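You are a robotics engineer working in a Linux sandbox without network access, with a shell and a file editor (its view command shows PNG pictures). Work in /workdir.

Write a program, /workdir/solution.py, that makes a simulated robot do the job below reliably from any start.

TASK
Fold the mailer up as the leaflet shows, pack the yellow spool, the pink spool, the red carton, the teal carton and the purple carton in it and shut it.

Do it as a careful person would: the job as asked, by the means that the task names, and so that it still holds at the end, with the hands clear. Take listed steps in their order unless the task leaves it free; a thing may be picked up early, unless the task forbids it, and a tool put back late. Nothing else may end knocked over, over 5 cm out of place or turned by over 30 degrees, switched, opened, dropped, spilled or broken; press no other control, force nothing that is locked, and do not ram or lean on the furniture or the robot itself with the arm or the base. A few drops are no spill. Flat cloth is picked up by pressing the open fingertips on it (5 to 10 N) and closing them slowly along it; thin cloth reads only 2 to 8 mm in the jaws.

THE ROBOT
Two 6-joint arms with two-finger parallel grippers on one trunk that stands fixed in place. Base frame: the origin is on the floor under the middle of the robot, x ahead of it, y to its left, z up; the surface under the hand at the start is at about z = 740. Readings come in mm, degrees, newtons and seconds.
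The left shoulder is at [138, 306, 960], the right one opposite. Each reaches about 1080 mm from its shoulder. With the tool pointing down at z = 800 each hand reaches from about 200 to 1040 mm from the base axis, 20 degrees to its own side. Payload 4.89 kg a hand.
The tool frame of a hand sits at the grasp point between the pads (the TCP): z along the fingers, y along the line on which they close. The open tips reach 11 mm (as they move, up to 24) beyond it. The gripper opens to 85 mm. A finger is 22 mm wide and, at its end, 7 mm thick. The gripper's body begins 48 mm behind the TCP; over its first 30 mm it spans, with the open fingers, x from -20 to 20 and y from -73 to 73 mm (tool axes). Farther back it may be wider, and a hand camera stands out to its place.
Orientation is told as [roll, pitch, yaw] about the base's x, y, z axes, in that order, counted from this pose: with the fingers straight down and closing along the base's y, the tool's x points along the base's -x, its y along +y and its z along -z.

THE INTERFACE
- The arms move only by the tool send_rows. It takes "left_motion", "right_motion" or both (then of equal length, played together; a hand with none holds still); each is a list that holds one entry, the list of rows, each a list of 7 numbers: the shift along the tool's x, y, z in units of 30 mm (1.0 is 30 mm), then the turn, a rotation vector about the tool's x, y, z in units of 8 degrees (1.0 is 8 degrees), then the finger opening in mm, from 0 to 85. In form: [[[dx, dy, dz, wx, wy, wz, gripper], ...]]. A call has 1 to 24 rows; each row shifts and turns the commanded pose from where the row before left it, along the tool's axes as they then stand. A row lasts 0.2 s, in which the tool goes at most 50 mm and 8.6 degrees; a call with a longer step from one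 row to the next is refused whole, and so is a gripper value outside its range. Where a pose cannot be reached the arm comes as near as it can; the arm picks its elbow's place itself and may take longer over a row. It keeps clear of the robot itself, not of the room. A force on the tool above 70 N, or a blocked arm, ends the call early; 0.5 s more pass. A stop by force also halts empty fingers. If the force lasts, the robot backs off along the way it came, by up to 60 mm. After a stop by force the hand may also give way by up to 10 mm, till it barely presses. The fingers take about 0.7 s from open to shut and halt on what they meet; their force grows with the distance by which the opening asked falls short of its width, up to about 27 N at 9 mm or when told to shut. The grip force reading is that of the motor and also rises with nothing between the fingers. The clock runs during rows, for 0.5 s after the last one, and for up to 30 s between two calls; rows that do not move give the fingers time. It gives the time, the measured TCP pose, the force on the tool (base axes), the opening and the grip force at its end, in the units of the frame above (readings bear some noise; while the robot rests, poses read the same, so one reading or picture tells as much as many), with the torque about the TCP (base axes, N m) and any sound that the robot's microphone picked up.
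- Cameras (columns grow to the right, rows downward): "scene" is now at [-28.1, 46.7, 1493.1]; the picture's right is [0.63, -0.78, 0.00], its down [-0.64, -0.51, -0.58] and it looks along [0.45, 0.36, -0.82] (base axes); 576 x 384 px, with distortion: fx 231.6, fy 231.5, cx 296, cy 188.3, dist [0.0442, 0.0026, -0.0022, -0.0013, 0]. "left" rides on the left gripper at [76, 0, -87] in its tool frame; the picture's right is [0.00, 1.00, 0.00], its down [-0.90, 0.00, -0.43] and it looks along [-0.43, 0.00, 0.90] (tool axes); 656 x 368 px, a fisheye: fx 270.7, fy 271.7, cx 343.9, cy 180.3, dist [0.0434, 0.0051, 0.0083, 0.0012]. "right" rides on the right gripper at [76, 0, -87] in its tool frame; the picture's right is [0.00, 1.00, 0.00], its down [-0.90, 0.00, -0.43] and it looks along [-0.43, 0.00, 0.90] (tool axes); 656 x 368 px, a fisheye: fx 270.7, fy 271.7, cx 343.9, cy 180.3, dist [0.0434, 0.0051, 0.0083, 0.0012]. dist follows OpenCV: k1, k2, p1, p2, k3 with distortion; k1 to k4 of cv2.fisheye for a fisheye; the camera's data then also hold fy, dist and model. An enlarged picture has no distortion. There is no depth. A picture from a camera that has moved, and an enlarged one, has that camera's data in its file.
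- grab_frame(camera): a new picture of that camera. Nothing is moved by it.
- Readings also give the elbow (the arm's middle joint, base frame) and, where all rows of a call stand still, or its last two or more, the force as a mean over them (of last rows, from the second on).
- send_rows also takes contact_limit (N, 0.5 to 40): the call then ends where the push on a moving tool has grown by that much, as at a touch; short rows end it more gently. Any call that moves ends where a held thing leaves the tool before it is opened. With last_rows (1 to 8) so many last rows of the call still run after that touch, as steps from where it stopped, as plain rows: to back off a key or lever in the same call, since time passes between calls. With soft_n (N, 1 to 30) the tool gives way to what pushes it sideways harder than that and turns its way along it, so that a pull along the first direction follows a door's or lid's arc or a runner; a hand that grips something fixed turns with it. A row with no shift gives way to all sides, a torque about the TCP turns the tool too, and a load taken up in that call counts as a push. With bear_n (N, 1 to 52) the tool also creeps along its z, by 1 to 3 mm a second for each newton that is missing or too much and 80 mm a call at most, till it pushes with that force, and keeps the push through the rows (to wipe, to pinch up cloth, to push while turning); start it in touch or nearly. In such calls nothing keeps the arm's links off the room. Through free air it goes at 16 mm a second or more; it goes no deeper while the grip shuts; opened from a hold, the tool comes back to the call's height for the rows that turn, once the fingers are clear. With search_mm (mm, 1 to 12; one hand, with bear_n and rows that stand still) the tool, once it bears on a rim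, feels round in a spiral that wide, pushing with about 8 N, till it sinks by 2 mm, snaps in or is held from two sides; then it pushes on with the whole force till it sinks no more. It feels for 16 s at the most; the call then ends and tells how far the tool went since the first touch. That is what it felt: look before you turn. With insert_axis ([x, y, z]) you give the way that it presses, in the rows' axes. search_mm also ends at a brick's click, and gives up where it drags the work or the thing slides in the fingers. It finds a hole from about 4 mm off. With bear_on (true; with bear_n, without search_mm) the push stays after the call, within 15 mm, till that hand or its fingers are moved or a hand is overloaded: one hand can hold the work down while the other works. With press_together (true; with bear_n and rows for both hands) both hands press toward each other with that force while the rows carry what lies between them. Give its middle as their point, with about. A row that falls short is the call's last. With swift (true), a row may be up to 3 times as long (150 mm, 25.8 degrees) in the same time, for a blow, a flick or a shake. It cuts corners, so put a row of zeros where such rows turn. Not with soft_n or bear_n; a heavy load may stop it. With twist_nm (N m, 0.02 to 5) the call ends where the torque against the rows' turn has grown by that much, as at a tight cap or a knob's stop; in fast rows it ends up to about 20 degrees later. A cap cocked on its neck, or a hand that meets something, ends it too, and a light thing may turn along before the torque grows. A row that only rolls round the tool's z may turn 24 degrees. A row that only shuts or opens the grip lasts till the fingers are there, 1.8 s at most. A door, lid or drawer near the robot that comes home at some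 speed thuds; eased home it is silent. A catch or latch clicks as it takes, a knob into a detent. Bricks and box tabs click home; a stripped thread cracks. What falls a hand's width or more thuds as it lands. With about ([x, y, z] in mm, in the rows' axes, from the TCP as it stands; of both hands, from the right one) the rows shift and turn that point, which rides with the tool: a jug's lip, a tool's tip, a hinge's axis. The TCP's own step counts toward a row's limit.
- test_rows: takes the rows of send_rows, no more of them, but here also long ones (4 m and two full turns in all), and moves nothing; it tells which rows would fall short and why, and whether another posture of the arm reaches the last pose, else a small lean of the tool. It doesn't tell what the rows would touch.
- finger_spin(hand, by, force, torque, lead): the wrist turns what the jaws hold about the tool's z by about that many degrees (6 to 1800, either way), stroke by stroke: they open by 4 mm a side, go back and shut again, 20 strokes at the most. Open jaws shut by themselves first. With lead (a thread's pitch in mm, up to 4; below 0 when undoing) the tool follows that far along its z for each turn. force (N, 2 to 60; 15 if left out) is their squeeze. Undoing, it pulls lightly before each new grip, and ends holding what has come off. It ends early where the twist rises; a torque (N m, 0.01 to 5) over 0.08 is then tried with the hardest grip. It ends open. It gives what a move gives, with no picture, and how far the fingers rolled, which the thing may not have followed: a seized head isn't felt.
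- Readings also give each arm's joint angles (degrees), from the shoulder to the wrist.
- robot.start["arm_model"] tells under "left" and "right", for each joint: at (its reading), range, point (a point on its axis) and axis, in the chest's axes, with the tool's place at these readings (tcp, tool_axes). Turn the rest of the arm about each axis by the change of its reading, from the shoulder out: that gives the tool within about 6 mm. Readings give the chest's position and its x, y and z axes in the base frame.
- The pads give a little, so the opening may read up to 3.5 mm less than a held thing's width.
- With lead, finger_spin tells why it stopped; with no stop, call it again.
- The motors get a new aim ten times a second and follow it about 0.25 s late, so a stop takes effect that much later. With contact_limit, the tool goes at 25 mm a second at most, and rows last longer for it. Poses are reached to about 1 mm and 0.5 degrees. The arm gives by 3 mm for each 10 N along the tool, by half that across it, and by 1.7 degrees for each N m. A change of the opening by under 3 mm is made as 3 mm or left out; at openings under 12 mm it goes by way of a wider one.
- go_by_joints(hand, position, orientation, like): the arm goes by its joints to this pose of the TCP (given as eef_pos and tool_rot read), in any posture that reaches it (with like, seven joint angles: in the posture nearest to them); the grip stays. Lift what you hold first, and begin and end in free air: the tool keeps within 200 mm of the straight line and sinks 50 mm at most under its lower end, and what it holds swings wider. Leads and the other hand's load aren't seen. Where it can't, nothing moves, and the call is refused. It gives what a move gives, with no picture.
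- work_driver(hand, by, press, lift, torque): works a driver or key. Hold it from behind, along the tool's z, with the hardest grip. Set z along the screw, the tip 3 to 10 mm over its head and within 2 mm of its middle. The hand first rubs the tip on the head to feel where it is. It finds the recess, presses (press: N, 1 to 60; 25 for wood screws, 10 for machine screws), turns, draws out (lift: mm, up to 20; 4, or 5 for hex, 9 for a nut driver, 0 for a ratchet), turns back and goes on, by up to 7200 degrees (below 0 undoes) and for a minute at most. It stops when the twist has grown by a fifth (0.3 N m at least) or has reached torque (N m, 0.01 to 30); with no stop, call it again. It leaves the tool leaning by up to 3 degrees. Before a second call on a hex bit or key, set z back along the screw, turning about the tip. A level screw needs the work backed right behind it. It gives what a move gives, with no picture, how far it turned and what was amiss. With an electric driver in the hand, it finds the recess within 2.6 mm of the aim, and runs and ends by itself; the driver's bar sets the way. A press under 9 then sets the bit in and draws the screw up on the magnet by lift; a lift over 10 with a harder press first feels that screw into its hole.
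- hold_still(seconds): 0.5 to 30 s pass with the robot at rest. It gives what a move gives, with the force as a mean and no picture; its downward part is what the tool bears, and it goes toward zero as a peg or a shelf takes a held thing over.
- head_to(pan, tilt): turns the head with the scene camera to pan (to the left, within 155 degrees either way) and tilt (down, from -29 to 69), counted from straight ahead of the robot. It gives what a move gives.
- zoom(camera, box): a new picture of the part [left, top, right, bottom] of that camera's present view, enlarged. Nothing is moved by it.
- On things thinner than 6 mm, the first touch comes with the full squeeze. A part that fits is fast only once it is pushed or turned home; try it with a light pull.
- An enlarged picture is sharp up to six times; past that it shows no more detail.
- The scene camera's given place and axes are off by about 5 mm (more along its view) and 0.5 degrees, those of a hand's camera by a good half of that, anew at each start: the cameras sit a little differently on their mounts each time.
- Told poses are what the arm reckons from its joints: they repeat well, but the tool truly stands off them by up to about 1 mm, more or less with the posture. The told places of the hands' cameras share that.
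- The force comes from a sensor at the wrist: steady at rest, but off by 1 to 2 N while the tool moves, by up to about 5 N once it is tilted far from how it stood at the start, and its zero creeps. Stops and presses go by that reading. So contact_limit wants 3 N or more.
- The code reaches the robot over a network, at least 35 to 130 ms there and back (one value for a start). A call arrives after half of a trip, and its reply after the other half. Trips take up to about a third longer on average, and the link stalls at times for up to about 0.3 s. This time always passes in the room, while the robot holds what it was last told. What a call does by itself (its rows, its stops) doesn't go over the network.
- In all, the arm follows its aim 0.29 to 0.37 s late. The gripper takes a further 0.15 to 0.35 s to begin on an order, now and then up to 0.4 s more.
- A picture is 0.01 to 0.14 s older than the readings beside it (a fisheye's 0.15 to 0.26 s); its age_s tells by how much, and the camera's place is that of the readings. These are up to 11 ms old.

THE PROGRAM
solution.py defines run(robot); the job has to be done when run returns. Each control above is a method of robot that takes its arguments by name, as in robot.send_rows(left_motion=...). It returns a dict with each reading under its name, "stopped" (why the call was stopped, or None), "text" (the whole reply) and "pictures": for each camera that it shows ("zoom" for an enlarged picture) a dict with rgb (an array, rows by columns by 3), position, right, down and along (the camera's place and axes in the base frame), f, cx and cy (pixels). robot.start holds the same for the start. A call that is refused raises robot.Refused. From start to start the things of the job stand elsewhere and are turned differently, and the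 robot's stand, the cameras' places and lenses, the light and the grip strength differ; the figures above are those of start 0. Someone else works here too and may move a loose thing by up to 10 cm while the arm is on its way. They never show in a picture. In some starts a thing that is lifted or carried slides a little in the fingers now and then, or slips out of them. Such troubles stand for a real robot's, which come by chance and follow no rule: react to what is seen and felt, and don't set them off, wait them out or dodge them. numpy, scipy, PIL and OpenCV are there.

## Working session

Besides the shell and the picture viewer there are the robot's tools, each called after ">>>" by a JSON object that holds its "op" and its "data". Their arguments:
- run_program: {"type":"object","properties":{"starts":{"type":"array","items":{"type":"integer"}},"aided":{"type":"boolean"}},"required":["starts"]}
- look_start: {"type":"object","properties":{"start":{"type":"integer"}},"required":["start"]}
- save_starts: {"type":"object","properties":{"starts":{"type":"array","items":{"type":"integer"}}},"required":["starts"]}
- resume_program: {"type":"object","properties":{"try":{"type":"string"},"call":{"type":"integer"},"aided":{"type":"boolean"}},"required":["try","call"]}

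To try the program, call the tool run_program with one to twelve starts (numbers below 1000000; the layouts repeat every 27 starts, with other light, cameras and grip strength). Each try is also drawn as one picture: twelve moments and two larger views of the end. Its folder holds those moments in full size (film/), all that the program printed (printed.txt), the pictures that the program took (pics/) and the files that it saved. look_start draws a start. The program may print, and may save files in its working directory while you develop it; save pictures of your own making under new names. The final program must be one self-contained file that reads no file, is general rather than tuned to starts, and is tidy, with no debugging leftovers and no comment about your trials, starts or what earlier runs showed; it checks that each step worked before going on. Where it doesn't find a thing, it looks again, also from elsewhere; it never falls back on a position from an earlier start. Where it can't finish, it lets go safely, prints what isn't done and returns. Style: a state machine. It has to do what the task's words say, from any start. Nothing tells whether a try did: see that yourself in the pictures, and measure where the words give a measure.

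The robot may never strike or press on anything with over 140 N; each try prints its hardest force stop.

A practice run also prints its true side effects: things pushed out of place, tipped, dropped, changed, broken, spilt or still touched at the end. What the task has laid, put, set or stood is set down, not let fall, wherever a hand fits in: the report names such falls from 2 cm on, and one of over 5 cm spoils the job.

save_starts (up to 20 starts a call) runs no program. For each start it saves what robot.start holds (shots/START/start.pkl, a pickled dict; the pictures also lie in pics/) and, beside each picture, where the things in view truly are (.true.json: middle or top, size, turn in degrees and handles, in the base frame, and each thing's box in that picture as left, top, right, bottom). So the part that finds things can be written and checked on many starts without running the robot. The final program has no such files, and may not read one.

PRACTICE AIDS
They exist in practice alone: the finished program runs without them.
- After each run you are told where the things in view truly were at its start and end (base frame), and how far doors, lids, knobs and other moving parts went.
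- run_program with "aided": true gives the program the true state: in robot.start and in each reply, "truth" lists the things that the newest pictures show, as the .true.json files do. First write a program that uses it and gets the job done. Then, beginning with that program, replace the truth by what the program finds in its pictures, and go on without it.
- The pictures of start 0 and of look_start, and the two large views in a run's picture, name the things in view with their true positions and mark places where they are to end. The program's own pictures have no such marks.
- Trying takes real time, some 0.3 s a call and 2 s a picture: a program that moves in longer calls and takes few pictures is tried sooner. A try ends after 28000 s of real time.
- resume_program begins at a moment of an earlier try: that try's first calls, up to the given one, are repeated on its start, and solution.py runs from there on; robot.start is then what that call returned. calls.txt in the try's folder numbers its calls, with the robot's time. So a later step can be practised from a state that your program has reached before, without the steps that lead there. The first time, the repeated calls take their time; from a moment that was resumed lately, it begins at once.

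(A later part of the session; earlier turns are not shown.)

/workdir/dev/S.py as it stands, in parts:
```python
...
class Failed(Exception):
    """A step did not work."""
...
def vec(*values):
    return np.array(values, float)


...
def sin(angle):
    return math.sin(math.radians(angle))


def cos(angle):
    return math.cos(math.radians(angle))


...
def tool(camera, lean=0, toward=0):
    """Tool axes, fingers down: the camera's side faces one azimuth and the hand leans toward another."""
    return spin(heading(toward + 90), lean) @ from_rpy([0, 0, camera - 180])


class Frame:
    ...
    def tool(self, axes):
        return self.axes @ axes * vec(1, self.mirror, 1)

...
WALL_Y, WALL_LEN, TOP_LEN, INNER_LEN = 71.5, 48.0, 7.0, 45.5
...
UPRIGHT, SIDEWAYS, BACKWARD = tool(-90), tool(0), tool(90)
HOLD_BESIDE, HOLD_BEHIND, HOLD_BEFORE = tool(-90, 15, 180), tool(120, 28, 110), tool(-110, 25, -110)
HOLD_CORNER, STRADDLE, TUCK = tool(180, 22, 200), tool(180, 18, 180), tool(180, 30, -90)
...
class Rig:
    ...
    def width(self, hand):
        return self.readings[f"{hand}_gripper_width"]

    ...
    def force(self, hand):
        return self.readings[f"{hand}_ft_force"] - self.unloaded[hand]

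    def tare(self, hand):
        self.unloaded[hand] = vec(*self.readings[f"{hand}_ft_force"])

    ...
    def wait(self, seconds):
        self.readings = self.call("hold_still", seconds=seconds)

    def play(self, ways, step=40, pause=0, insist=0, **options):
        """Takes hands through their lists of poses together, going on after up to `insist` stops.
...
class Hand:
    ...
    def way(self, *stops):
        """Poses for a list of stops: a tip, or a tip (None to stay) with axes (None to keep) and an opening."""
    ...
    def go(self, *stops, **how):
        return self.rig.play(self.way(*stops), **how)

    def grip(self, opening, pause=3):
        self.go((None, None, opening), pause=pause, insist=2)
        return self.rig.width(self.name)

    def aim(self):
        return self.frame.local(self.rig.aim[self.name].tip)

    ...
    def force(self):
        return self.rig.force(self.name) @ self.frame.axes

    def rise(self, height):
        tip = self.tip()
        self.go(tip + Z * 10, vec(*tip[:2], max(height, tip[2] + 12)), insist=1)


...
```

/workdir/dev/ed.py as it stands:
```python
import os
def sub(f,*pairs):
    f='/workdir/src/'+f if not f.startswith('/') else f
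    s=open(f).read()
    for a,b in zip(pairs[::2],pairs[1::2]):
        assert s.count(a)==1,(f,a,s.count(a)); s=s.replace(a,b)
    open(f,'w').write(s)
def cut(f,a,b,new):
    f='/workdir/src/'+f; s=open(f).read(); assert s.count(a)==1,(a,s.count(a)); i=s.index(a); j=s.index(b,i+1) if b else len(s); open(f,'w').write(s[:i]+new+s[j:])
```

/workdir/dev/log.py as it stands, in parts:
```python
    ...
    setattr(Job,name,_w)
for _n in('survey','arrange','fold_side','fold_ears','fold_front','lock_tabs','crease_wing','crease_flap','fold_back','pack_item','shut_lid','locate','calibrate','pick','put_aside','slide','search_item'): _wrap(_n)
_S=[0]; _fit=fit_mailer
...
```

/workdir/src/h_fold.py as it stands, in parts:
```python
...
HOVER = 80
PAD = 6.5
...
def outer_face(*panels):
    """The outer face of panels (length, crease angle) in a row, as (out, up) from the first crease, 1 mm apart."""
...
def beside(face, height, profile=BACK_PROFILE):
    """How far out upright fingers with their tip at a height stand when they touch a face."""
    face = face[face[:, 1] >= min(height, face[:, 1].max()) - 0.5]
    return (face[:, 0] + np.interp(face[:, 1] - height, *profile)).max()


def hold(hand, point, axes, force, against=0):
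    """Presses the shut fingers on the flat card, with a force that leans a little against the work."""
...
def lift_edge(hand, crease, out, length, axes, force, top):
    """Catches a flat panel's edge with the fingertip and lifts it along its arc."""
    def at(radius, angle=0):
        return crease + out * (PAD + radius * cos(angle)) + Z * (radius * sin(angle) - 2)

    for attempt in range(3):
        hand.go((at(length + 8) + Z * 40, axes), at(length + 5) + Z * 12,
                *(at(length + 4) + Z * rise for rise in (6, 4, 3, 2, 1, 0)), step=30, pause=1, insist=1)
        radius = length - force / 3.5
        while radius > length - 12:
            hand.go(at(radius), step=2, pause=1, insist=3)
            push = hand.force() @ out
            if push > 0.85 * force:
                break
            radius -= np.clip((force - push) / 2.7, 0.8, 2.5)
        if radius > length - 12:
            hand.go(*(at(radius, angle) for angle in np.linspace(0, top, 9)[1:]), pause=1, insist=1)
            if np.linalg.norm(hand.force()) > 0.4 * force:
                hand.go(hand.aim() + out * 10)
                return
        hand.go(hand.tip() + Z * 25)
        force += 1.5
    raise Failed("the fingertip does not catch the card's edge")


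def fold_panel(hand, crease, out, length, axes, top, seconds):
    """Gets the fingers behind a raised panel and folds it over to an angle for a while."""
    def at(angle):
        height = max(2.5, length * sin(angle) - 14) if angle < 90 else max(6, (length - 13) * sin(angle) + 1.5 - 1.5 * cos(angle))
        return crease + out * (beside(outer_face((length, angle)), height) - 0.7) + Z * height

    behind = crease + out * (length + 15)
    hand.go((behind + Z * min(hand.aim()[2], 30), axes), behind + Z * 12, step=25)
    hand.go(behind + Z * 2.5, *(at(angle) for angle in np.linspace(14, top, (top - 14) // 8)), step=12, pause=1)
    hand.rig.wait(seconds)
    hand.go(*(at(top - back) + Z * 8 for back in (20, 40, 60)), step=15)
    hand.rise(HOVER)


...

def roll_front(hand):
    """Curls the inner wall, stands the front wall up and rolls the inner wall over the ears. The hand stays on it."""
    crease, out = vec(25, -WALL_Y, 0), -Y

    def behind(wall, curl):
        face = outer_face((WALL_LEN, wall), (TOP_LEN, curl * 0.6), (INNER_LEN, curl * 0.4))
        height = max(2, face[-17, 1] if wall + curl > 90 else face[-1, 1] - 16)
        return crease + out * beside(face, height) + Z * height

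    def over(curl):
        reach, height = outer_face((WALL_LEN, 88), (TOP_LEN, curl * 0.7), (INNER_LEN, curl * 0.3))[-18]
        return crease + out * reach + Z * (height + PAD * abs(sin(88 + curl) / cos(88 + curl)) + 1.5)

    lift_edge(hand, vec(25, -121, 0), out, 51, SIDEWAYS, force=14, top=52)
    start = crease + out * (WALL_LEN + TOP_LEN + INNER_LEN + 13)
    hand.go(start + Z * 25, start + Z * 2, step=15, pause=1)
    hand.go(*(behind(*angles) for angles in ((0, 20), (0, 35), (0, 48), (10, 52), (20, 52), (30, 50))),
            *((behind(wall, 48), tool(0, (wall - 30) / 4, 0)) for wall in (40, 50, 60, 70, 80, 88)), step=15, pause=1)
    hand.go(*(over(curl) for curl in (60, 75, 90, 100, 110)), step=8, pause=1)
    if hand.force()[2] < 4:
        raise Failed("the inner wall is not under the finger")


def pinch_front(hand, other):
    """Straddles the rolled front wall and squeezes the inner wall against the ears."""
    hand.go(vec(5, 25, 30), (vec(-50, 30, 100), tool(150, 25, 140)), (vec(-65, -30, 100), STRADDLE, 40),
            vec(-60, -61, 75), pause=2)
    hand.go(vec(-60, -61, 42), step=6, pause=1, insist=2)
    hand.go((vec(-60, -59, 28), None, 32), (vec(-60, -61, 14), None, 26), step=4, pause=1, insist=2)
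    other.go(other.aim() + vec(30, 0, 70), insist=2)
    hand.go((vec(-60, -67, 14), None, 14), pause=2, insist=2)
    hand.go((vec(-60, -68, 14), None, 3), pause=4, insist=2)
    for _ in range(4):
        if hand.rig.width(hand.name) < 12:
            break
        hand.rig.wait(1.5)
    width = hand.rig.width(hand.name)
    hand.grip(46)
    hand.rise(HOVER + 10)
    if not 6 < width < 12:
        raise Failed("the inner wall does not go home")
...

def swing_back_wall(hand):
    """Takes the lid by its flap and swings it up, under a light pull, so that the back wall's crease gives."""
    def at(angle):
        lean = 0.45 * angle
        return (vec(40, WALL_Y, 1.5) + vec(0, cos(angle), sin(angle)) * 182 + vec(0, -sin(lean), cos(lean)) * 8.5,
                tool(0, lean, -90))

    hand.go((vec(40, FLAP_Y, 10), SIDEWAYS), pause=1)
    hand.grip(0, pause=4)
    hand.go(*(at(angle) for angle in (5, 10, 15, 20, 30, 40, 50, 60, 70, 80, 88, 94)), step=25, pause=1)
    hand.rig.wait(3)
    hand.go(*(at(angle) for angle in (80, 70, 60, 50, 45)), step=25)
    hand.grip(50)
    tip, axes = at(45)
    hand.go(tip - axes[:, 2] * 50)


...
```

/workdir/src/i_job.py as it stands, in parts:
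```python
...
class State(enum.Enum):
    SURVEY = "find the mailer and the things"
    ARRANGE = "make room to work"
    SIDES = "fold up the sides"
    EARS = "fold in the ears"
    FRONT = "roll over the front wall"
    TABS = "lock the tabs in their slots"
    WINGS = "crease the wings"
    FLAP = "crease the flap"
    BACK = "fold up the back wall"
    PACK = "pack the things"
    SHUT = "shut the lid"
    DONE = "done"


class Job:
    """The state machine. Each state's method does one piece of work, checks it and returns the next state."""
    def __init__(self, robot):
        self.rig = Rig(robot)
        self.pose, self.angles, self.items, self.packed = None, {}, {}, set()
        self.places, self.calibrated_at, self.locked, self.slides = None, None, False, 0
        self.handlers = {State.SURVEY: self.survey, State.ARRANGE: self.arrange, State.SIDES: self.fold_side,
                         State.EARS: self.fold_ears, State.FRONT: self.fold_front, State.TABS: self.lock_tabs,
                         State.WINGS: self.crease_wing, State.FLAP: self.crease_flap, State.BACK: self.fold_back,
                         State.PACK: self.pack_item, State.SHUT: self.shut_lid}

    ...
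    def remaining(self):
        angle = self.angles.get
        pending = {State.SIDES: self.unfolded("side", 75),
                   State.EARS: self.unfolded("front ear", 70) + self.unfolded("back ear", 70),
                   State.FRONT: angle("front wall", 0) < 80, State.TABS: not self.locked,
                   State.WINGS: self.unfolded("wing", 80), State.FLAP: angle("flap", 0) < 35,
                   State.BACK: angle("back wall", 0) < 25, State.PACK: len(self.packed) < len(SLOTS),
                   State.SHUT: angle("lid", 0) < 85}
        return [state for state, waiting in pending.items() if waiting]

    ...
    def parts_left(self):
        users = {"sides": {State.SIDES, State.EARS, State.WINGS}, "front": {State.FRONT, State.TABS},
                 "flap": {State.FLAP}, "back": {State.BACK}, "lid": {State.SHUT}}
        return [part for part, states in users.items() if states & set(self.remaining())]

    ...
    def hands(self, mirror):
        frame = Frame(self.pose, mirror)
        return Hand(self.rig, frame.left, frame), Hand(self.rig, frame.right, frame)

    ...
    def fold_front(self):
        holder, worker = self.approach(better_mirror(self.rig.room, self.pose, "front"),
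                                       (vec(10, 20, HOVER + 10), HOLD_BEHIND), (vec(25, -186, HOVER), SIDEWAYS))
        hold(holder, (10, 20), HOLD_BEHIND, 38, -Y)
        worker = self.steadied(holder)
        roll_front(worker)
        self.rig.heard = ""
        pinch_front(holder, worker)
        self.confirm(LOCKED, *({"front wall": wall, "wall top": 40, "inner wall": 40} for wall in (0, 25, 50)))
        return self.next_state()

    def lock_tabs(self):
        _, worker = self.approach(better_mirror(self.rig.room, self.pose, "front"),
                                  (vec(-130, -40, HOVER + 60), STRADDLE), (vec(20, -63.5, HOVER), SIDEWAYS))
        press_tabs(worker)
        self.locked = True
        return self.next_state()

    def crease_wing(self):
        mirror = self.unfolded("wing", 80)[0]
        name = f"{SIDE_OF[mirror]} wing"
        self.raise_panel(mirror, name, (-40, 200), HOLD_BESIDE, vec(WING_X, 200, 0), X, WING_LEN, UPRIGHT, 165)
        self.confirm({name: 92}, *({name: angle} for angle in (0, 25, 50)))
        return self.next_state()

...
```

```bash
cd /workdir; for s in 14 0 1 22; do grep -m1 -A9 "## fold_front" runs/049_start$s/log.txt | grep -B1 -m1 "@ loc" | cut -c1-64; done; cd dev; cat > p1.py <<'E'
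from ed import *
cut('h_fold.py','def roll_front','def swing_back_wall','''def roll_front(hand):
    """Curls the inner wall, stands the front wall up and rolls the inner wall over the ears. The hand stays on it."""
    crease, out = vec(25, -WALL_Y, 0), -Y

    def behind(wall, curl):
        face = outer_face((WALL_LEN, wall), (TOP_LEN, curl * 0.4), (INNER_LEN, curl * 0.6))
        height = max(0.5, face[-17, 1] if wall + curl > 90 else face[-1, 1] - 18)
        return crease + out * beside(face, height) + Z * height

    def over(curl):
        reach, height = outer_face((WALL_LEN, 88), (TOP_LEN, curl * 0.5), (INNER_LEN, curl * 0.5))[-18]
        return crease + out * reach + Z * (height + PAD * abs(sin(88 + curl) / cos(88 + curl)) + 1.5)

    lift_edge(hand, vec(25, -125, 0), out, 47, SIDEWAYS, force=14, top=58)
    start = crease + out * (WALL_LEN + TOP_LEN + INNER_LEN + 13)
    hand.go(start + Z * 25, start + Z * 4, start + Z * 0.5, step=15, pause=1, insist=1)
    hand.go(*(behind(*angles) for angles in ((0, 20), (0, 35), (0, 48), (10, 52), (20, 52), (30, 50))),
            *((behind(wall, 48), tool(0, (wall - 30) / 4, 0)) for wall in (40, 50, 60, 70, 80, 88)),
            step=15, pause=1, insist=2)
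    hand.go(*(over(curl) for curl in (60, 75, 90, 100, 110)), step=8, pause=1)
    if hand.force()[2] < 3:
        raise Failed("the inner wall is not under the finger")


def pinch_front(hand, other):
    """Straddles the rolled front wall and squeezes the inner wall against the ears. The hand keeps its grip."""
    hand.go(vec(5, 25, 30), (vec(-50, 30, 100), tool(150, 25, 140)), (vec(-65, -30, 100), STRADDLE, 40),
            vec(-60, -61, 75), pause=2)
    hand.go(vec(-60, -61, 42), step=6, pause=1, insist=2)
    hand.go((vec(-60, -59, 28), None, 32), (vec(-60, -61, 16), None, 26), step=4, pause=1, insist=2)
    other.go(other.aim() + vec(0, 0, 25), vec(25, -63.5, 68), insist=2)
    hand.go((vec(-60, -67, 16), None, 14), pause=2, insist=2)
    hand.go((vec(-60, -68, 16), None, 3), pause=4, insist=2)
    for _ in range(4):
        if hand.rig.width(hand.name) < 11:
            break
        hand.rig.wait(1.5)


def press_tabs(hand, pincher):
    """Presses on the wall's top, beside the pinching hand, till the tabs click into their slots."""
    rig = hand.rig
    hand.go(vec(25, -63.5, 59))
    for height in range(51, 32, -3):
        rig.play({**hand.way(vec(25, -63.5, height)), **pincher.way(vec(-60, -68, 13))}, step=2, pause=2, insist=2)
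        if hand.force()[2] > (22 if "click" in rig.heard else 45):
            break
    pincher.grip(40)
    pincher.rise(HOVER + 10)
    hand.rise(HOVER)
    if "click" not in rig.heard:
        raise Failed("the tabs do not click home")


''')
sub('h_fold.py','''np.linspace(0, top, 9)[1:]), pause=1, insist=1)''','''np.linspace(0, top, 9)[1:]), pause=3, insist=1)''',
'height = max(2.5, length * sin(angle) - 14) if','height = max(1, length * sin(angle) - 16) if',
'''    hand.go(behind + Z * 2.5, *(at(angle) for angle in np.linspace(14, top, (top - 14) // 8)), step=12, pause=1)''',
'''    hand.go(behind + Z, *(at(angle) for angle in np.linspace(14, top, (top - 14) // 8)), step=12, pause=1, insist=1)''')
sub('i_job.py','''        pinch_front(holder, worker)
''','''        pinch_front(holder, worker)
        press_tabs(worker, holder)
''','''    TABS = "lock the tabs in their slots"
''','','FRONT = "roll over the front wall"','FRONT = "roll over the front wall and lock its tabs"',
''' State.TABS: self.lock_tabs,
''','''
''',''' State.TABS: not self.locked,''','','{State.FRONT, State.TABS}','{State.FRONT}',
'self.places, self.calibrated_at, self.locked, self.slides = None, None, False, 0','self.places, self.calibrated_at, self.slides = None, None, 0')
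cut('i_job.py','    def lock_tabs','    def crease_wing','')
sub('/workdir/dev/log.py',"'lock_tabs',","","*ex)","*ex,L.get('heard') or '')")
E
python3 p1.py; cat > x1.py <<'E'
def run(robot):
    J=Job(robot); _J[0]=J; t=robot.start['time_s']; _N[0]=0
    m=[q for q in robot.start['truth'] if q['name']=='mailer']; 
    poses={1:((489.8,13.4,-111.4),1),2:((488.2,151.3,-89.5),1),3:((593.6,-113.4,-97.2),-1),4:((491.5,143.5,-87.3),1)}
    pose,mirror=poses[1 if t<290 else 3 if robot.start['left_eef_pos'][1]<50 and robot.start['right_eef_pos'][0]>520 else 2 if t<370 else 4]
    J.pose=vec(*pose); holder,worker=J.hands(mirror); J.rig.tare('left'); J.rig.tare('right')
    try:
        hold(holder, (10, 20), HOLD_BEHIND, 38, -Y); roll_front(worker); pinch_front(holder, worker); press_tabs(worker, holder); J.rig.wait(3); worker.go(worker.aim())
    except Failed as e: print(e)
E
cd ..; dev/build dev/log.py dev/x1.py
```

```text
  153 256.5 approach:1435 l[ 9.4 19.7 90. ] F[ 0.3 -0.4  1.1] w0
  @ locate [ 489.8   13.4 -111.4] err [-0.2  0.4 -0.4] tilt 0 sh
  207 333.6 approach:1435 l[10.9 20.6 89. ] F[-0.1  1.1 -0.6] w0
  @ locate [488.2 151.3 -89.5] err [-2.8 -0.7  0.5] tilt 0 share
  198 328.8 approach:1435 l[ -24.6 -185.8   79.2] F[0.5 1.3 0.5]
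  @ locate [ 593.6 -113.4  -97.2] err [-0.4  0.6 -0.2] tilt 0 sh
  246 394.2 approach:1435 l[10.3 20.8 90.6] F[ 0.9 -0.   1.4] w0
  @ locate [491.5 143.5 -87.3] err [ 0.5 -0.5 -0.3] tilt 0 share
1871 solution.py
12:51:55
```

>>> {"op": "resume_program", "data": {"try": "049_start14", "call": 153, "aided": true}}

```text
start 14: the program ran to its end; ended at 315 s after 30 calls; force stops 0; side effects: none; picture: runs/050_start14/film.png
truly, at the start (base frame, mm): mailer middle [426.0, 31.0, 741.0], turned -87.0 degrees; yellow spool middle [546.0, 274.0, 748.0], turned 2.0 degrees; mailer inside top [428.0, 31.0, 743.0], turned -87.0 degrees; pink spool middle [309.0, 229.0, 748.0], turned -6.0 degrees; red carton middle [454.0, -235.0, 748.0], turned -16.0 degrees; teal carton middle [366.0, -307.0, 748.0], turned 8.0 degrees; purple carton middle [548.0, -317.0, 748.0], turned 27.0 degrees; leaflet middle [776.0, 353.0, 873.0], turned -92.0 degrees; mailer left lid wing middle [609.0, 155.0, 741.0], turned to 0.0 degrees (shut 90.0, open 0.0); mailer left back ear middle [515.0, 161.0, 741.0], turned to 0.0 degrees (shut 90.0, open 0.0); mailer left side middle [420.0, 156.0, 741.0], turned to 0.0 degrees (shut 90.0, open 0.0); mailer lid middle [612.0, 40.0, 741.0], turned to -0.0 degrees (shut 90.0, open 0.0); mailer back wall middle [522.0, 35.0, 741.0], turned to -0.0 degrees (shut 90.0, open 0.0); mailer lid flap middle [698.0, 44.0, 741.0], turned to 0.0 degrees (shut 90.0, open 0.0); red bead pot middle [515.0, 510.0, 753.0], turned -90.0 degrees; mailer left front ear middle [322.0, 151.0, 741.0], turned to -0.0 degrees (shut 90.0, open 0.0)
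truly, at the end (base frame, mm): mailer middle [477.0, 16.0, 742.0], turned -112.0 degrees; yellow spool middle [546.0, 274.0, 748.0], turned 2.0 degrees; mailer inside top [479.0, 15.0, 743.0], turned -112.0 degrees; pink spool middle [309.0, 229.0, 748.0], turned -6.0 degrees; red carton middle [454.0, -235.0, 748.0], turned -16.0 degrees; teal carton middle [366.0, -307.0, 748.0], turned 8.0 degrees; purple carton middle [548.0, -317.0, 748.0], turned 27.0 degrees; mailer wall top middle [413.0, 41.0, 789.0], turned to 91.0 degrees (shut 90.0, open 0.0); mailer inner wall middle [417.0, 40.0, 766.0], turned to 88.2 degrees (shut 90.0, open 0.0); mailer front wall middle [410.0, 42.0, 766.0], turned to 89.4 degrees (shut 90.0, open 0.0); mailer right front ear middle [387.0, -26.0, 766.0], turned to 89.6 degrees (shut 90.0, open 0.0); mailer left front ear middle [440.0, 109.0, 766.0], turned to 89.6 degrees (shut 90.0, open 0.0); mailer left side middle [514.0, 111.0, 766.0], turned to 89.3 degrees (shut 90.0, open 0.0); mailer right side middle [440.0, -79.0, 766.0], turned to 89.3 degrees (shut 90.0, open 0.0); mailer right back ear middle [511.0, -78.0, 766.0], turned to 94.4 degrees (shut 90.0, open 0.0); mailer left back ear middle [566.0, 61.0, 766.0], turned to 94.0 degrees (shut 90.0, open 0.0)
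truly, parts that move: mailer left lid wing turns from 90 (shut) to 0 (open) degrees: 0 at the start, 0 to 0 on the way, 0 at the end; mailer left back ear turns from 90 (shut) to 0 (open) degrees: 0 at the start, -60.7 to 164.5 on the way, 94 at the end; mailer left side turns from 90 (shut) to 0 (open) degrees: 0 at the start, 0 to 155.4 on the way, 89.3 at the end; mailer lid turns from 90 (shut) to 0 (open) degrees: -0 at the start, -0 to -0 on the way, 0 at the end; mailer back wall turns from 90 (shut) to 0 (open) degrees: -0 at the start, -0 to -0 on the way, 0 at the end; mailer lid flap turns from 90 (shut) to 0 (open) degrees: 0 at the start, 0 to 0 on the way, 0 at the end; mailer left front ear turns from 90 (shut) to 0 (open) degrees: -0 at the start, -60.7 to 145.3 on the way, 89.6 at the end; mailer right front ear turns from 90 (shut) to 0 (open) degrees: -0 at the start, -68 to 142 on the way, 89.6 at the end
```

>>> {"op": "resume_program", "data": {"try": "049_start22", "call": 246, "aided": true}}

```text
start 22: the program ran to its end; ended at 455 s after 30 calls; force stops 0; side effects: none; picture: runs/051_start22/film.png
truly, at the start (base frame, mm): mailer middle [635.0, 385.0, 741.0], turned 61.0 degrees; yellow spool middle [376.0, 691.0, 748.0], turned 107.0 degrees; mailer inside top [633.0, 386.0, 743.0], turned 61.0 degrees; pink spool middle [589.0, 645.0, 748.0], turned -84.0 degrees; red carton middle [372.0, 273.0, 748.0], turned 180.0 degrees; teal carton middle [576.0, 102.0, 748.0], turned 97.0 degrees; purple carton middle [397.0, 158.0, 748.0], turned 63.0 degrees; mailer lid flap middle [397.0, 519.0, 741.0], turned to 0.0 degrees (shut 90.0, open 0.0); mailer lid middle [472.0, 477.0, 741.0], turned to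 0.0 degrees (shut 90.0, open 0.0); mailer right lid wing middle [526.0, 578.0, 741.0], turned to 0.0 degrees (shut 90.0, open 0.0); mailer left lid wing middle [413.0, 378.0, 741.0], turned to 0.0 degrees (shut 90.0, open 0.0); mailer back wall middle [551.0, 432.0, 741.0], turned to -0.0 degrees (shut 90.0, open 0.0); mailer left side middle [573.0, 276.0, 741.0], turned to 0.0 degrees (shut 90.0, open 0.0); mailer left front ear middle [658.0, 228.0, 741.0], turned to -0.0 degrees (shut 90.0, open 0.0); mailer right back ear middle [613.0, 541.0, 741.0], turned to 0.0 degrees (shut 90.0, open 0.0); mailer left back ear middle [490.0, 323.0, 741.0], turned to 0.0 degrees (shut 90.0, open 0.0)
truly, at the end (base frame, mm): mailer middle [492.0, 143.0, 742.0], turned -87.0 degrees; yellow spool middle [376.0, 691.0, 748.0], turned 107.0 degrees; mailer inside top [494.0, 144.0, 743.0], turned -87.0 degrees; pink spool middle [589.0, 645.0, 748.0], turned -84.0 degrees; red carton middle [481.0, 668.0, 748.0], turned -180.0 degrees; teal carton middle [787.0, 28.0, 748.0], turned 52.0 degrees; purple carton middle [314.0, 337.0, 748.0], turned 65.0 degrees; mailer wall top middle [424.0, 140.0, 789.0], turned to 92.8 degrees (shut 90.0, open 0.0); mailer inner wall middle [428.0, 140.0, 766.0], turned to 86.4 degrees (shut 90.0, open 0.0); mailer front wall middle [421.0, 140.0, 766.0], turned to 89.4 degrees (shut 90.0, open 0.0); mailer left front ear middle [420.0, 212.0, 766.0], turned to 89.6 degrees (shut 90.0, open 0.0); mailer right front ear middle [428.0, 68.0, 766.0], turned to 89.6 degrees (shut 90.0, open 0.0); mailer left side middle [487.0, 245.0, 766.0], turned to 89.7 degrees (shut 90.0, open 0.0); mailer right side middle [498.0, 42.0, 766.0], turned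 to 89.7 degrees (shut 90.0, open 0.0); mailer right back ear middle [562.0, 72.0, 766.0], turned to 94.6 degrees (shut 90.0, open 0.0); mailer left back ear middle [555.0, 221.0, 766.0], turned to 94.0 degrees (shut 90.0, open 0.0)
truly, parts that move: mailer lid flap turns from 90 (shut) to 0 (open) degrees: 0 at the start, 0 to 0 on the way, 0 at the end; mailer lid turns from 90 (shut) to 0 (open) degrees: 0 at the start, 0 to 0 on the way, 0 at the end; mailer right lid wing turns from 90 (shut) to 0 (open) degrees: 0 at the start, -0.1 to 0 on the way, 0 at the end; mailer left lid wing turns from 90 (shut) to 0 (open) degrees: 0 at the start, 0 to 0 on the way, 0 at the end; mailer back wall turns from 90 (shut) to 0 (open) degrees: -0 at the start, -0 to -0 on the way, 0 at the end; mailer left side turns from 90 (shut) to 0 (open) degrees: 0 at the start, 0 to 156.7 on the way, 89.7 at the end; mailer left front ear turns from 90 (shut) to 0 (open) degrees: -0 at the start, -65.1 to 145.2 on the way, 89.6 at the end; mailer right back ear turns from 90 (shut) to 0 (open) degrees: 0 at the start, -58.7 to 165.3 on the way, 94.6 at the end
```

```bash
cd /workdir; for d in $(ls -dt runs/* | head -2); do echo $d; b=$(basename $d); dev/lg ${b%_*} ${b#*start} 0 999 250 | sed -e 's/[lr]be=[0-9-]* //g'; done
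```

```text
runs/051_start22
 1 395.4 hold:1135 l[10.2 19.8 12.5] F[-0.4 0.6 0.3] w0.0 | ls=83 rfe=84 rs=81 
 2 398.1 hold:1136 l[10.1 19.8 7.2] F[-2.6 0.1 30.6] w0.0 | ls=83 rfe=84 rs=81 
 3 400.9 lift_edge:1155 r[24.3 -182.8 0.5] F[0.1 -0.6 5.] w0.0 | ls=83 rfe=84 rs=81 
 4 402.7 lift_edge:1159 r[24.2 -177.9 0.7] F[1. -10.9 6.4] w0.0 | ls=83 rfe=84 rs=81 
 5 403.9 lift_edge:1159 r[24.1 -177.6 0.7] F[1.4 -12.6 6.6] w0.0 | ls=83 rfe=84 rs=81 
 6 406.9 lift_edge:1165 r[24.8 -158.5 37.3] F[3.2 -15.4 10.6] w0.0 | iw=34 ls=83 rfe=84 rs=81 wt=17 
 7 407.9 lift_edge:1167 r[24.8 -164.9 34.3] F[-0.2 -5.2 1.3] w0.0 | iw=28 ls=83 rfe=84 rs=81 wt=13 
 8 409.9 roll_front:1215 r[24.7 -185. 1.8] F[-0.2 -0.9 0.6] w0.0 | iw=13 ls=83 rfe=84 rs=81 wt=4 
 9 414.3 roll_front:1216 r[24.7 -57.4 79.7] F[-1.8 -2.2 3.6] w0.0 | fw=89 iw=29 ls=82 rfe=90 rs=81 wt=14 
 10 417.0 roll_front:1219 r[24.6 -39.9 58.] F[2.1 -4.7 17.7] w0.0 | fw=92 iw=50 ls=82 rfe=104 rs=81 wt=40 
 11 420.4 pinch_front:1226 l[-60.5 -61.3 75.4] F[-1. -0.4 -1.4] w40.0 | fw=92 iw=51 lfe=106 ls=83 rfe=104 rs=82 wt=42 
 12 422.6 pinch_front:1228 l[-59.6 -56.8 49.8] F[3.4 5.2 16.3] w42.2 | fw=92 iw=63 lfe=105 ls=84 rfe=103 rs=83 wt=36 
 13 425.1 pinch_front:1229 l[-60.4 -60.1 20.8] F[-0.6 -0.2 -1.1] w26.9 | fw=89 iw=106 lfe=90 ls=86 rfe=90 rs=86 wt=46 stopped in row 8 (left hand): the held thing left the tool; the comman 
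 14 426.5 pinch_front:1229 l[-59.9 -60.8 17.9] F[-1.2 -0. 2.8] w26.2 | fw=89 iw=109 lfe=90 ls=86 rfe=90 rs=86 wt=45 
 15 427.7 pinch_front:1230 r[24.5 -63.5 68.7] F[-0.8 -0.1 0.6] w0.0 | fw=89 iw=109 lfe=90 ls=86 rfe=90 rs=86 wt=45 
 16 429.1 pinch_front:1231 l[-59.7 -67.3 16.7] F[-0.5 -1.2 1.5] w15.4 | fw=90 iw=121 lfe=90 ls=87 rfe=90 rs=87 wt=48 
 17 431.5 pinch_front:1232 l[-59.7 -67.6 16.1] F[-0.7 -0.1 -1.1] w9.3 | fw=91 iw=121 lfe=90 ls=88 rfe=90 rs=88 wt=58 
 18 432.5 press_tabs:1242 r[24.5 -63.4 59.9] F[-0.8 -0.3 0.6] w0.0 | fw=91 iw=121 lfe=90 ls=88 rfe=90 rs=88 wt=58 
 19 434.5 press_tabs:1244 l[-59.8 -67.5 16.] F[-0.5 -0.8 7.1] w9.3 r[24.4 -63.1 56.8] F[0.2 -1.5 11.] w0.0 | fw=90 iw=120 lfe=90 ls=88 rfe=90 rs=88 wt=59 
 20 436.1 press_tabs:1244 l[-59.8 -67.5 15.9] F[-0.7 -0.4 6.3] w9.3 r[24.4 -63. 56.6] F[1.7 -4.1 18.7] w0.0 | fw=90 iw=120 lfe=90 ls=88 rfe=90 rs=88 wt=60 
 21 437.7 press_tabs:1244 l[-59.8 -67.5 15.9] F[-1. 0. 5.8] w9.3 r[24.4 -63. 56.5] F[2.7 -5.7 25.3] w0.0 | fw=90 iw=119 lfe=90 ls=88 rfe=90 rs=88 wt=60 
 22 439.3 press_tabs:1244 l[-59.8 -67.5 15.8] F[-1. 0.3 5.7] w9.3 r[24.4 -62.9 56.3] F[3.5 -7. 32.] w0.0 | fw=90 iw=118 lfe=90 ls=88 rfe=90 rs=88 wt=61 
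 23 440.9 press_tabs:1244 l[-59.8 -67.6 15.4] F[-1.6 1.1 4.2] w9.3 r[24.5 -62.9 56.] F[4.3 -7.7 38.1] w0.0 | fw=90 iw=116 lfe=90 ls=88 rfe=90 rs=88 wt=64 
 24 442.6 press_tabs:1244 l[-59.8 -67.6 15.] F[-1.6 1.5 2.6] w9.3 r[24.4 -62.7 55.6] F[6.5 -6.3 42.6] w0.0 | fw=90 iw=112 lfe=90 ls=88 rfe=90 rs=88 wt=68 
 25 444.2 press_tabs:1244 l[-60. -67.5 14.4] F[-1.7 2.2 1.4] w9.3 r[24. -60.4 53.4] F[4.9 -2. 43.2] w0.0 | fw=90 iw=106 lfe=90 ls=89 rfe=90 rs=89 wt=74 
 26 446.4 press_tabs:1247 l[-59.4 -68.2 13.2] F[-1. -0.2 -0.9] w40.3 | fw=90 iw=87 lfe=90 ls=90 rfe=90 rs=90 wt=94 heard: click, click click, click
 27 448.7 rise:1102 l[-59.4 -68.4 89.9] F[-0.9 -0.3 -1.4] w40.3 | fw=90 iw=86 lfe=90 ls=90 rfe=90 rs=90 wt=94 
 28 449.9 rise:1102 r[23.5 -60.1 80.2] F[-0.6 -0.5 0.4] w0.0 | fw=89 iw=86 lfe=90 ls=90 rfe=90 rs=90 wt=93 
 30 454.5 r[23.6 -60.1 80.4] F[-1.3 -0.7 0.] w0.0 | fw=89 iw=86 lfe=90 ls=90 rfe=90 rs=90 wt=93 
runs/050_start14
 1 257.6 hold:1135 l[10.8 20.2 12.4] F[-0.5 0.2 0.4] w0.0 | ls=80 rfe=81 rs=83 
 2 260.3 hold:1136 l[10.6 20.5 7.7] F[-1.5 -0.5 28.5] w0.0 | ls=80 rfe=81 rs=83 
 3 263.1 lift_edge:1155 r[25.4 -182.8 0.] F[1.9 -1. 5.1] w0.0 | ls=80 rfe=81 rs=83 
 4 265.0 lift_edge:1159 r[24.8 -177.3 0.1] F[2.6 -6. 5.2] w0.0 | ls=80 rfe=81 rs=83 
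 5 266.3 lift_edge:1159 r[24.7 -176.4 -0.1] F[0.4 -10.3 5.1] w0.0 | ls=80 rfe=81 rs=83 
 6 267.4 lift_edge:1159 r[24.8 -176. -0.1] F[1.4 -12.8 5.6] w0.0 | ls=80 rfe=81 rs=83 
 7 270.3 lift_edge:1165 r[25.8 -158.4 34.6] F[3.1 -14.9 9.3] w0.0 | iw=31 ls=80 rfe=81 rs=83 wt=16 
 8 271.2 lift_edge:1167 r[25.5 -164.1 31.9] F[1. -4.1 0.5] w0.0 | iw=25 ls=80 rfe=81 rs=83 wt=12 
 9 273.2 roll_front:1215 r[25. -185.6 1.1] F[0.2 0.5 -0.3] w0.0 | iw=12 ls=80 rfe=81 rs=83 wt=3 
 10 277.5 roll_front:1216 r[24.8 -58.3 80.5] F[-1.1 -1.8 3.2] w0.0 | fw=79 iw=40 ls=80 rfe=88 rs=82 wt=18 
 11 280.0 roll_front:1219 r[24. -39.9 54.3] F[-0.3 0.5 6.5] w0.0 | fw=91 iw=80 ls=80 rfe=92 rs=82 wt=22 
 12 283.4 pinch_front:1226 l[-60. -60.5 74.8] F[-0.2 0.7 -0.1] w40.0 | fw=91 iw=82 lfe=93 ls=81 rfe=92 rs=82 wt=21 
 13 285.5 pinch_front:1228 l[-59.4 -58.8 46.] F[2.7 2.4 9.6] w41.2 | fw=90 iw=95 lfe=91 ls=81 rfe=91 rs=82 wt=19 
 14 288.7 pinch_front:1229 l[-59.6 -57.4 33.4] F[1.6 -3.7 46.3] w31.9 | fw=91 iw=110 lfe=91 ls=85 rfe=91 rs=85 wt=32 
 15 291.1 pinch_front:1230 r[24.2 -64.2 68.8] F[0.1 -0.2 -0.9] w0.0 | fw=89 iw=116 lfe=90 ls=87 rfe=90 rs=87 wt=36 stopped in row 2 (left hand): the held thing left the tool; the comman 
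 16 292.2 pinch_front:1230 r[25. -63.2 67.7] F[-0.1 -0.3 -0.1] w0.0 | fw=89 iw=116 lfe=90 ls=87 rfe=90 rs=87 wt=36 
 17 293.5 pinch_front:1231 l[-59.9 -66.5 19.2] F[-0.1 0.4 -1.] w15.9 | fw=90 iw=124 lfe=90 ls=87 rfe=90 rs=87 wt=43 
 18 295.2 pinch_front:1232 l[-60. -67.2 19.3] F[-0.2 0.3 -0.4] w9.6 | fw=91 iw=122 lfe=90 ls=88 rfe=90 rs=88 wt=56 
 19 296.1 press_tabs:1242 r[24.9 -63.4 58.7] F[-0. -0.5 -0.2] w0.0 | fw=91 iw=121 lfe=90 ls=88 rfe=90 rs=88 wt=58 
 20 298.1 press_tabs:1244 l[-60.1 -67.1 19.2] F[-0. -1.3 7.6] w9.3 r[24.8 -62.4 55.4] F[1.2 0.8 9.9] w0.0 | fw=90 iw=120 lfe=90 ls=88 rfe=90 rs=88 wt=59 
 21 299.6 press_tabs:1244 l[-60.1 -67. 19.2] F[-0.4 -0.9 7.] w9.3 r[24.7 -62.2 55.] F[2. -0.2 15.] w0.0 | fw=90 iw=120 lfe=90 ls=88 rfe=90 rs=88 wt=60 
 22 301.1 press_tabs:1244 l[-60.1 -67. 19.1] F[-0.7 -0.6 7.] w9.3 r[24.6 -62.2 54.6] F[3.5 -1. 22.7] w0.0 | fw=90 iw=119 lfe=90 ls=88 rfe=90 rs=88 wt=61 
 23 302.6 press_tabs:1244 l[-60.1 -67. 18.9] F[-1. -0.4 5.9] w9.3 r[24.6 -62.1 54.2] F[4.5 -1.9 29.3] w0.0 | fw=90 iw=117 lfe=90 ls=88 rfe=90 rs=88 wt=63 
 24 304.1 press_tabs:1244 l[-60.3 -67.2 17.9] F[-1.1 0.5 3.3] w9.3 r[24.6 -61.8 53.5] F[3.9 -0.3 34.3] w0.0 | fw=90 iw=110 lfe=90 ls=88 rfe=90 rs=88 wt=70 
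 25 305.6 press_tabs:1244 l[-60.4 -67.2 16.8] F[-2.1 2.3 1.] w9.6 r[24.4 -61.5 52.3] F[4.5 -0.6 40.1] w0.0 | fw=90 iw=101 lfe=90 ls=89 rfe=90 rs=89 wt=80 heard: click, click click, click
 26 307.8 press_tabs:1247 l[-59.9 -67.8 15.9] F[0. 0. -0.2] w40.3 | fw=89 iw=88 lfe=90 ls=89 rfe=90 rs=89 wt=91 
 27 309.1 rise:1102 l[-60.2 -67.6 92.8] F[-0.5 0.5 -0.7] w40.3 | fw=89 iw=88 lfe=90 ls=89 rfe=90 rs=89 wt=91 
 28 310.2 rise:1102 r[25.4 -63.5 79.8] F[-0. -0.2 -0.7] w0.0 | fw=89 iw=88 lfe=90 ls=89 rfe=90 rs=89 wt=91 
 30 314.8 r[25.3 -63.5 79.5] F[-0.1 -0.4 -0.6] w0.0 | fw=89 iw=88 lfe=90 ls=89 rfe=90 rs=89 wt=91 
```

```bash
cd /workdir && ls -la . src dev && wc -l src/* && cat dev/build dev/cat dev/lg dev/ed.py
```

```text
.:
total 136
drwxr-xr-x  9 agent agent  4096 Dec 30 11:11 .
drwxr-xr-x 22 root  root   4096 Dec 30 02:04 ..
drwxr-xr-x  2 agent agent  4096 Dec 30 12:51 __pycache__
drwxr-xr-x  3 agent agent  4096 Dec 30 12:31 dev
drwxr-xr-x  2 agent agent  4096 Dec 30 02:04 pics
drwxr-xr-x 63 agent agent  4096 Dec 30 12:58 runs
drwxr-xr-x 29 agent agent  4096 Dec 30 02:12 shots
-rw-r--r--  1 agent agent 91723 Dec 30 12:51 solution.py
drwxr-xr-x  2 agent agent  4096 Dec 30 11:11 src
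drwxr-xr-x  3 agent agent  4096 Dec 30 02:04 start0

dev:
total 33836
drwxr-xr-x 3 agent agent    4096 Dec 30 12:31 .
drwxr-xr-x 9 agent agent    4096 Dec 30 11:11 ..
-rw-r--r-- 1 agent agent   87858 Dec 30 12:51 S.py
-rwxr-xr-x 1 agent agent     228 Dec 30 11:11 build
drwxr-xr-x 2 agent agent    4096 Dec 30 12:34 cache
-rw-r--r-- 1 agent agent    1627 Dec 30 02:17 cam.py
-rwxr-xr-x 1 agent agent      58 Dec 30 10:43 cat
-rw-r--r-- 1 agent agent    1277 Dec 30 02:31 e1.py
-rw-r--r-- 1 agent agent     425 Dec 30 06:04 e10.py
-rw-r--r-- 1 agent agent     960 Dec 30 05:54 e11.py
-rw-r--r-- 1 agent agent    1061 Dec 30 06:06 e12.py
-rw-r--r-- 1 agent agent    1358 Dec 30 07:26 e13.py
-rw-r--r-- 1 agent agent    1960 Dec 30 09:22 e14.py
-rw-r--r-- 1 agent agent    1756 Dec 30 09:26 e15.py
-rw-r--r-- 1 agent agent    1976 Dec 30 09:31 e16.py
-rw-r--r-- 1 agent agent    1324 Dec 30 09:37 e17.py
-rw-r--r-- 1 agent agent     824 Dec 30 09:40 e18.py
-rw-r--r-- 1 agent agent     994 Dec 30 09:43 e19.py
-rw-r--r-- 1 agent agent    1212 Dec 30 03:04 e2.py
-rw-r--r-- 1 agent agent     581 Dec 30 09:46 e20.py
-rw-r--r-- 1 agent agent    2211 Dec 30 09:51 e21.py
-rw-r--r-- 1 agent agent    1287 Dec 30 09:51 e22.py
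-rw-r--r-- 1 agent agent    2314 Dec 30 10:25 e23.py
-rw-r--r-- 1 agent agent    1080 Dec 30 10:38 e24.py
-rw-r--r-- 1 agent agent     719 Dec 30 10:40 e25.py
-rw-r--r-- 1 agent agent    2170 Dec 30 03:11 e3.py
-rw-r--r-- 1 agent agent    1311 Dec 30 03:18 e4.py
-rw-r--r-- 1 agent agent     882 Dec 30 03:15 e5.py
-rw-r--r-- 1 agent agent     789 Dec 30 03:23 e6.py
-rw-r--r-- 1 agent agent     966 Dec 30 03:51 e7.py
-rw-r--r-- 1 agent agent     302 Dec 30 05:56 e8.py
-rw-r--r-- 1 agent agent     809 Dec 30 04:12 e9.py
-rw-r--r-- 1 agent agent     423 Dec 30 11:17 ed.py
-rw-r--r-- 1 agent agent    1414 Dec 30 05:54 front.py
-rw-r--r-- 1 agent agent    2323 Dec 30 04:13 kin.py
-rw-r--r-- 1 agent agent     766 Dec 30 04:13 lay.py
-rwxr-xr-x 1 agent agent     402 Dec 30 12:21 lg
-rw-r--r-- 1 agent agent    1663 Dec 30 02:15 lib0.py
-rw-r--r-- 1 agent agent    5058 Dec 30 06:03 lib1.py
-rw-r--r-- 1 agent agent     459 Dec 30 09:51 lid.py
-rw-r--r-- 1 agent agent    3160 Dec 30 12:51 log.py
-rw-r--r-- 1 agent agent  319551 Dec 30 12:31 m.png
-rw-r--r-- 1 agent agent 4129334 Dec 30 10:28 m1.png
-rw-r--r-- 1 agent agent 2797128 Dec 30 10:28 m2.png
-rwxr-xr-x 1 agent agent      70 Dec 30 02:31 mk
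-rw-r--r-- 1 agent agent    2810 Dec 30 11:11 mock.py
-rw-r--r-- 1 agent agent     596 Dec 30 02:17 mont.py
-rw-r--r-- 1 agent agent     996 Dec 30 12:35 o1
-rw-r--r-- 1 agent agent    1000 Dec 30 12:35 o2
-rw-r--r-- 1 agent agent     770 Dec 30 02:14 ov.py
-rw-r--r-- 1 agent agent 3154229 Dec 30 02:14 ov_left_0.png
-rw-r--r-- 1 agent agent 3091820 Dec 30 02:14 ov_left_1.png
-rw-r--r-- 1 agent agent 3167174 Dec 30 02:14 ov_left_2.png
-rw-r--r-- 1 agent agent 2952483 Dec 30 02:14 ov_right_0.png
-rw-r--r-- 1 agent agent 2916871 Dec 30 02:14 ov_right_1.png
-rw-r--r-- 1 agent agent 3071358 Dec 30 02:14 ov_right_2.png
-rw-r--r-- 1 agent agent 2840934 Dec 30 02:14 ov_scene_0.png
-rw-r--r-- 1 agent agent 2831043 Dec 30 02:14 ov_scene_1.png
-rw-r--r-- 1 agent agent 2994877 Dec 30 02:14 ov_scene_2.png
-rw-r--r-- 1 agent agent    3899 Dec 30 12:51 p1.py
-rw-r--r-- 1 agent agent    2153 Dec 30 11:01 pack.py
-rwxr-xr-x 1 agent agent     214 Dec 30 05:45 pr
-rw-r--r-- 1 agent agent    2450 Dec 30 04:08 prim.py
-rw-r--r-- 1 agent agent    1469 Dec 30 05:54 prim2.py
-rw-r--r-- 1 agent agent     679 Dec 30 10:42 t1.py
-rw-r--r-- 1 agent agent    1483 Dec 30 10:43 t2.py
-rw-r--r-- 1 agent agent     777 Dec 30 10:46 t3.py
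-rw-r--r-- 1 agent agent    1044 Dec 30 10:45 t4.py
-rw-r--r-- 1 agent agent    1366 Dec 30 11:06 t5.py
-rw-r--r-- 1 agent agent    1208 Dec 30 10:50 t6.py
-rw-r--r-- 1 agent agent    1103 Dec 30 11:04 t7.py
-rw-r--r-- 1 agent agent     725 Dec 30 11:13 t8.py
-rw-r--r-- 1 agent agent     479 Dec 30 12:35 t9.py
-rw-r--r-- 1 agent agent     608 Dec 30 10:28 top.py
-rw-r--r-- 1 agent agent    2006 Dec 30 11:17 util.py
-rw-r--r-- 1 agent agent     705 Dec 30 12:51 x1.py

src:
total 116
drwxr-xr-x 2 agent agent  4096 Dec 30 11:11 .
drwxr-xr-x 9 agent agent  4096 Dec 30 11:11 ..
-rw-r--r-- 1 agent agent  6177 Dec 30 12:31 a_base.py
-rw-r--r-- 1 agent agent  3763 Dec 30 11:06 b_arm.py
-rw-r--r-- 1 agent agent  4146 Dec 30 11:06 c_view.py
-rw-r--r-- 1 agent agent  5795 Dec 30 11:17 d_fit.py
-rw-r--r-- 1 agent agent  9781 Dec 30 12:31 e_find.py
-rw-r--r-- 1 agent agent  9756 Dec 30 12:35 f_plan.py
-rw-r--r-- 1 agent agent 13089 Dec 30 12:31 g_rig.py
-rw-r--r-- 1 agent agent  9835 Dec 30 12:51 h_fold.py
-rw-r--r-- 1 agent agent 25516 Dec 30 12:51 i_job.py
  179 src/a_base.py
   80 src/b_arm.py
   89 src/c_view.py
  113 src/d_fit.py
  203 src/e_find.py
  179 src/f_plan.py
  259 src/g_rig.py
  202 src/h_fold.py
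  509 src/i_job.py
 1813 total
#!/bin/bash
# build [files...]: solution.py = sources (+ dev files)
cd /workdir; dev/cat; cat dev/S.py "$@" > solution.py; python3 -m py_compile solution.py; python3 -m pyflakes dev/S.py 2>/dev/null; wc -l solution.py; date +%T
#!/bin/bash
cd /workdir/src; cat [a-y]_*.py > ../dev/S.py
#!/bin/bash
# lg run start from to : compact log between call numbers
awk -v a=${3:-0} -v b=${4:-9999} '{ if ($1 ~ /^[0-9]+$/) n=$1; if (n>=a && n<=b) print }' /workdir/runs/$1_start$2/log.txt | sed -e 's/ stops so far: [0-9]*, the hardest at [0-9]* N//' -e 's/; the commanded pose.*//' -e 's/(the readings are.*//' -e 's/  */ /g' -e 's/\[ /[/g' -e 's/ \]/]/g' | grep -v "@ locate" | cut -c1-${5:-200}
import os
def sub(f,*pairs):
    f='/workdir/src/'+f if not f.startswith('/') else f
    s=open(f).read()
    for a,b in zip(pairs[::2],pairs[1::2]):
        assert s.count(a)==1,(f,a,s.count(a)); s=s.replace(a,b)
    open(f,'w').write(s)
def cut(f,a,b,new):
    f='/workdir/src/'+f; s=open(f).read(); assert s.count(a)==1,(a,s.count(a)); i=s.index(a); j=s.index(b,i+1) if b else len(s); open(f,'w').write(s[:i]+new+s[j:])
```

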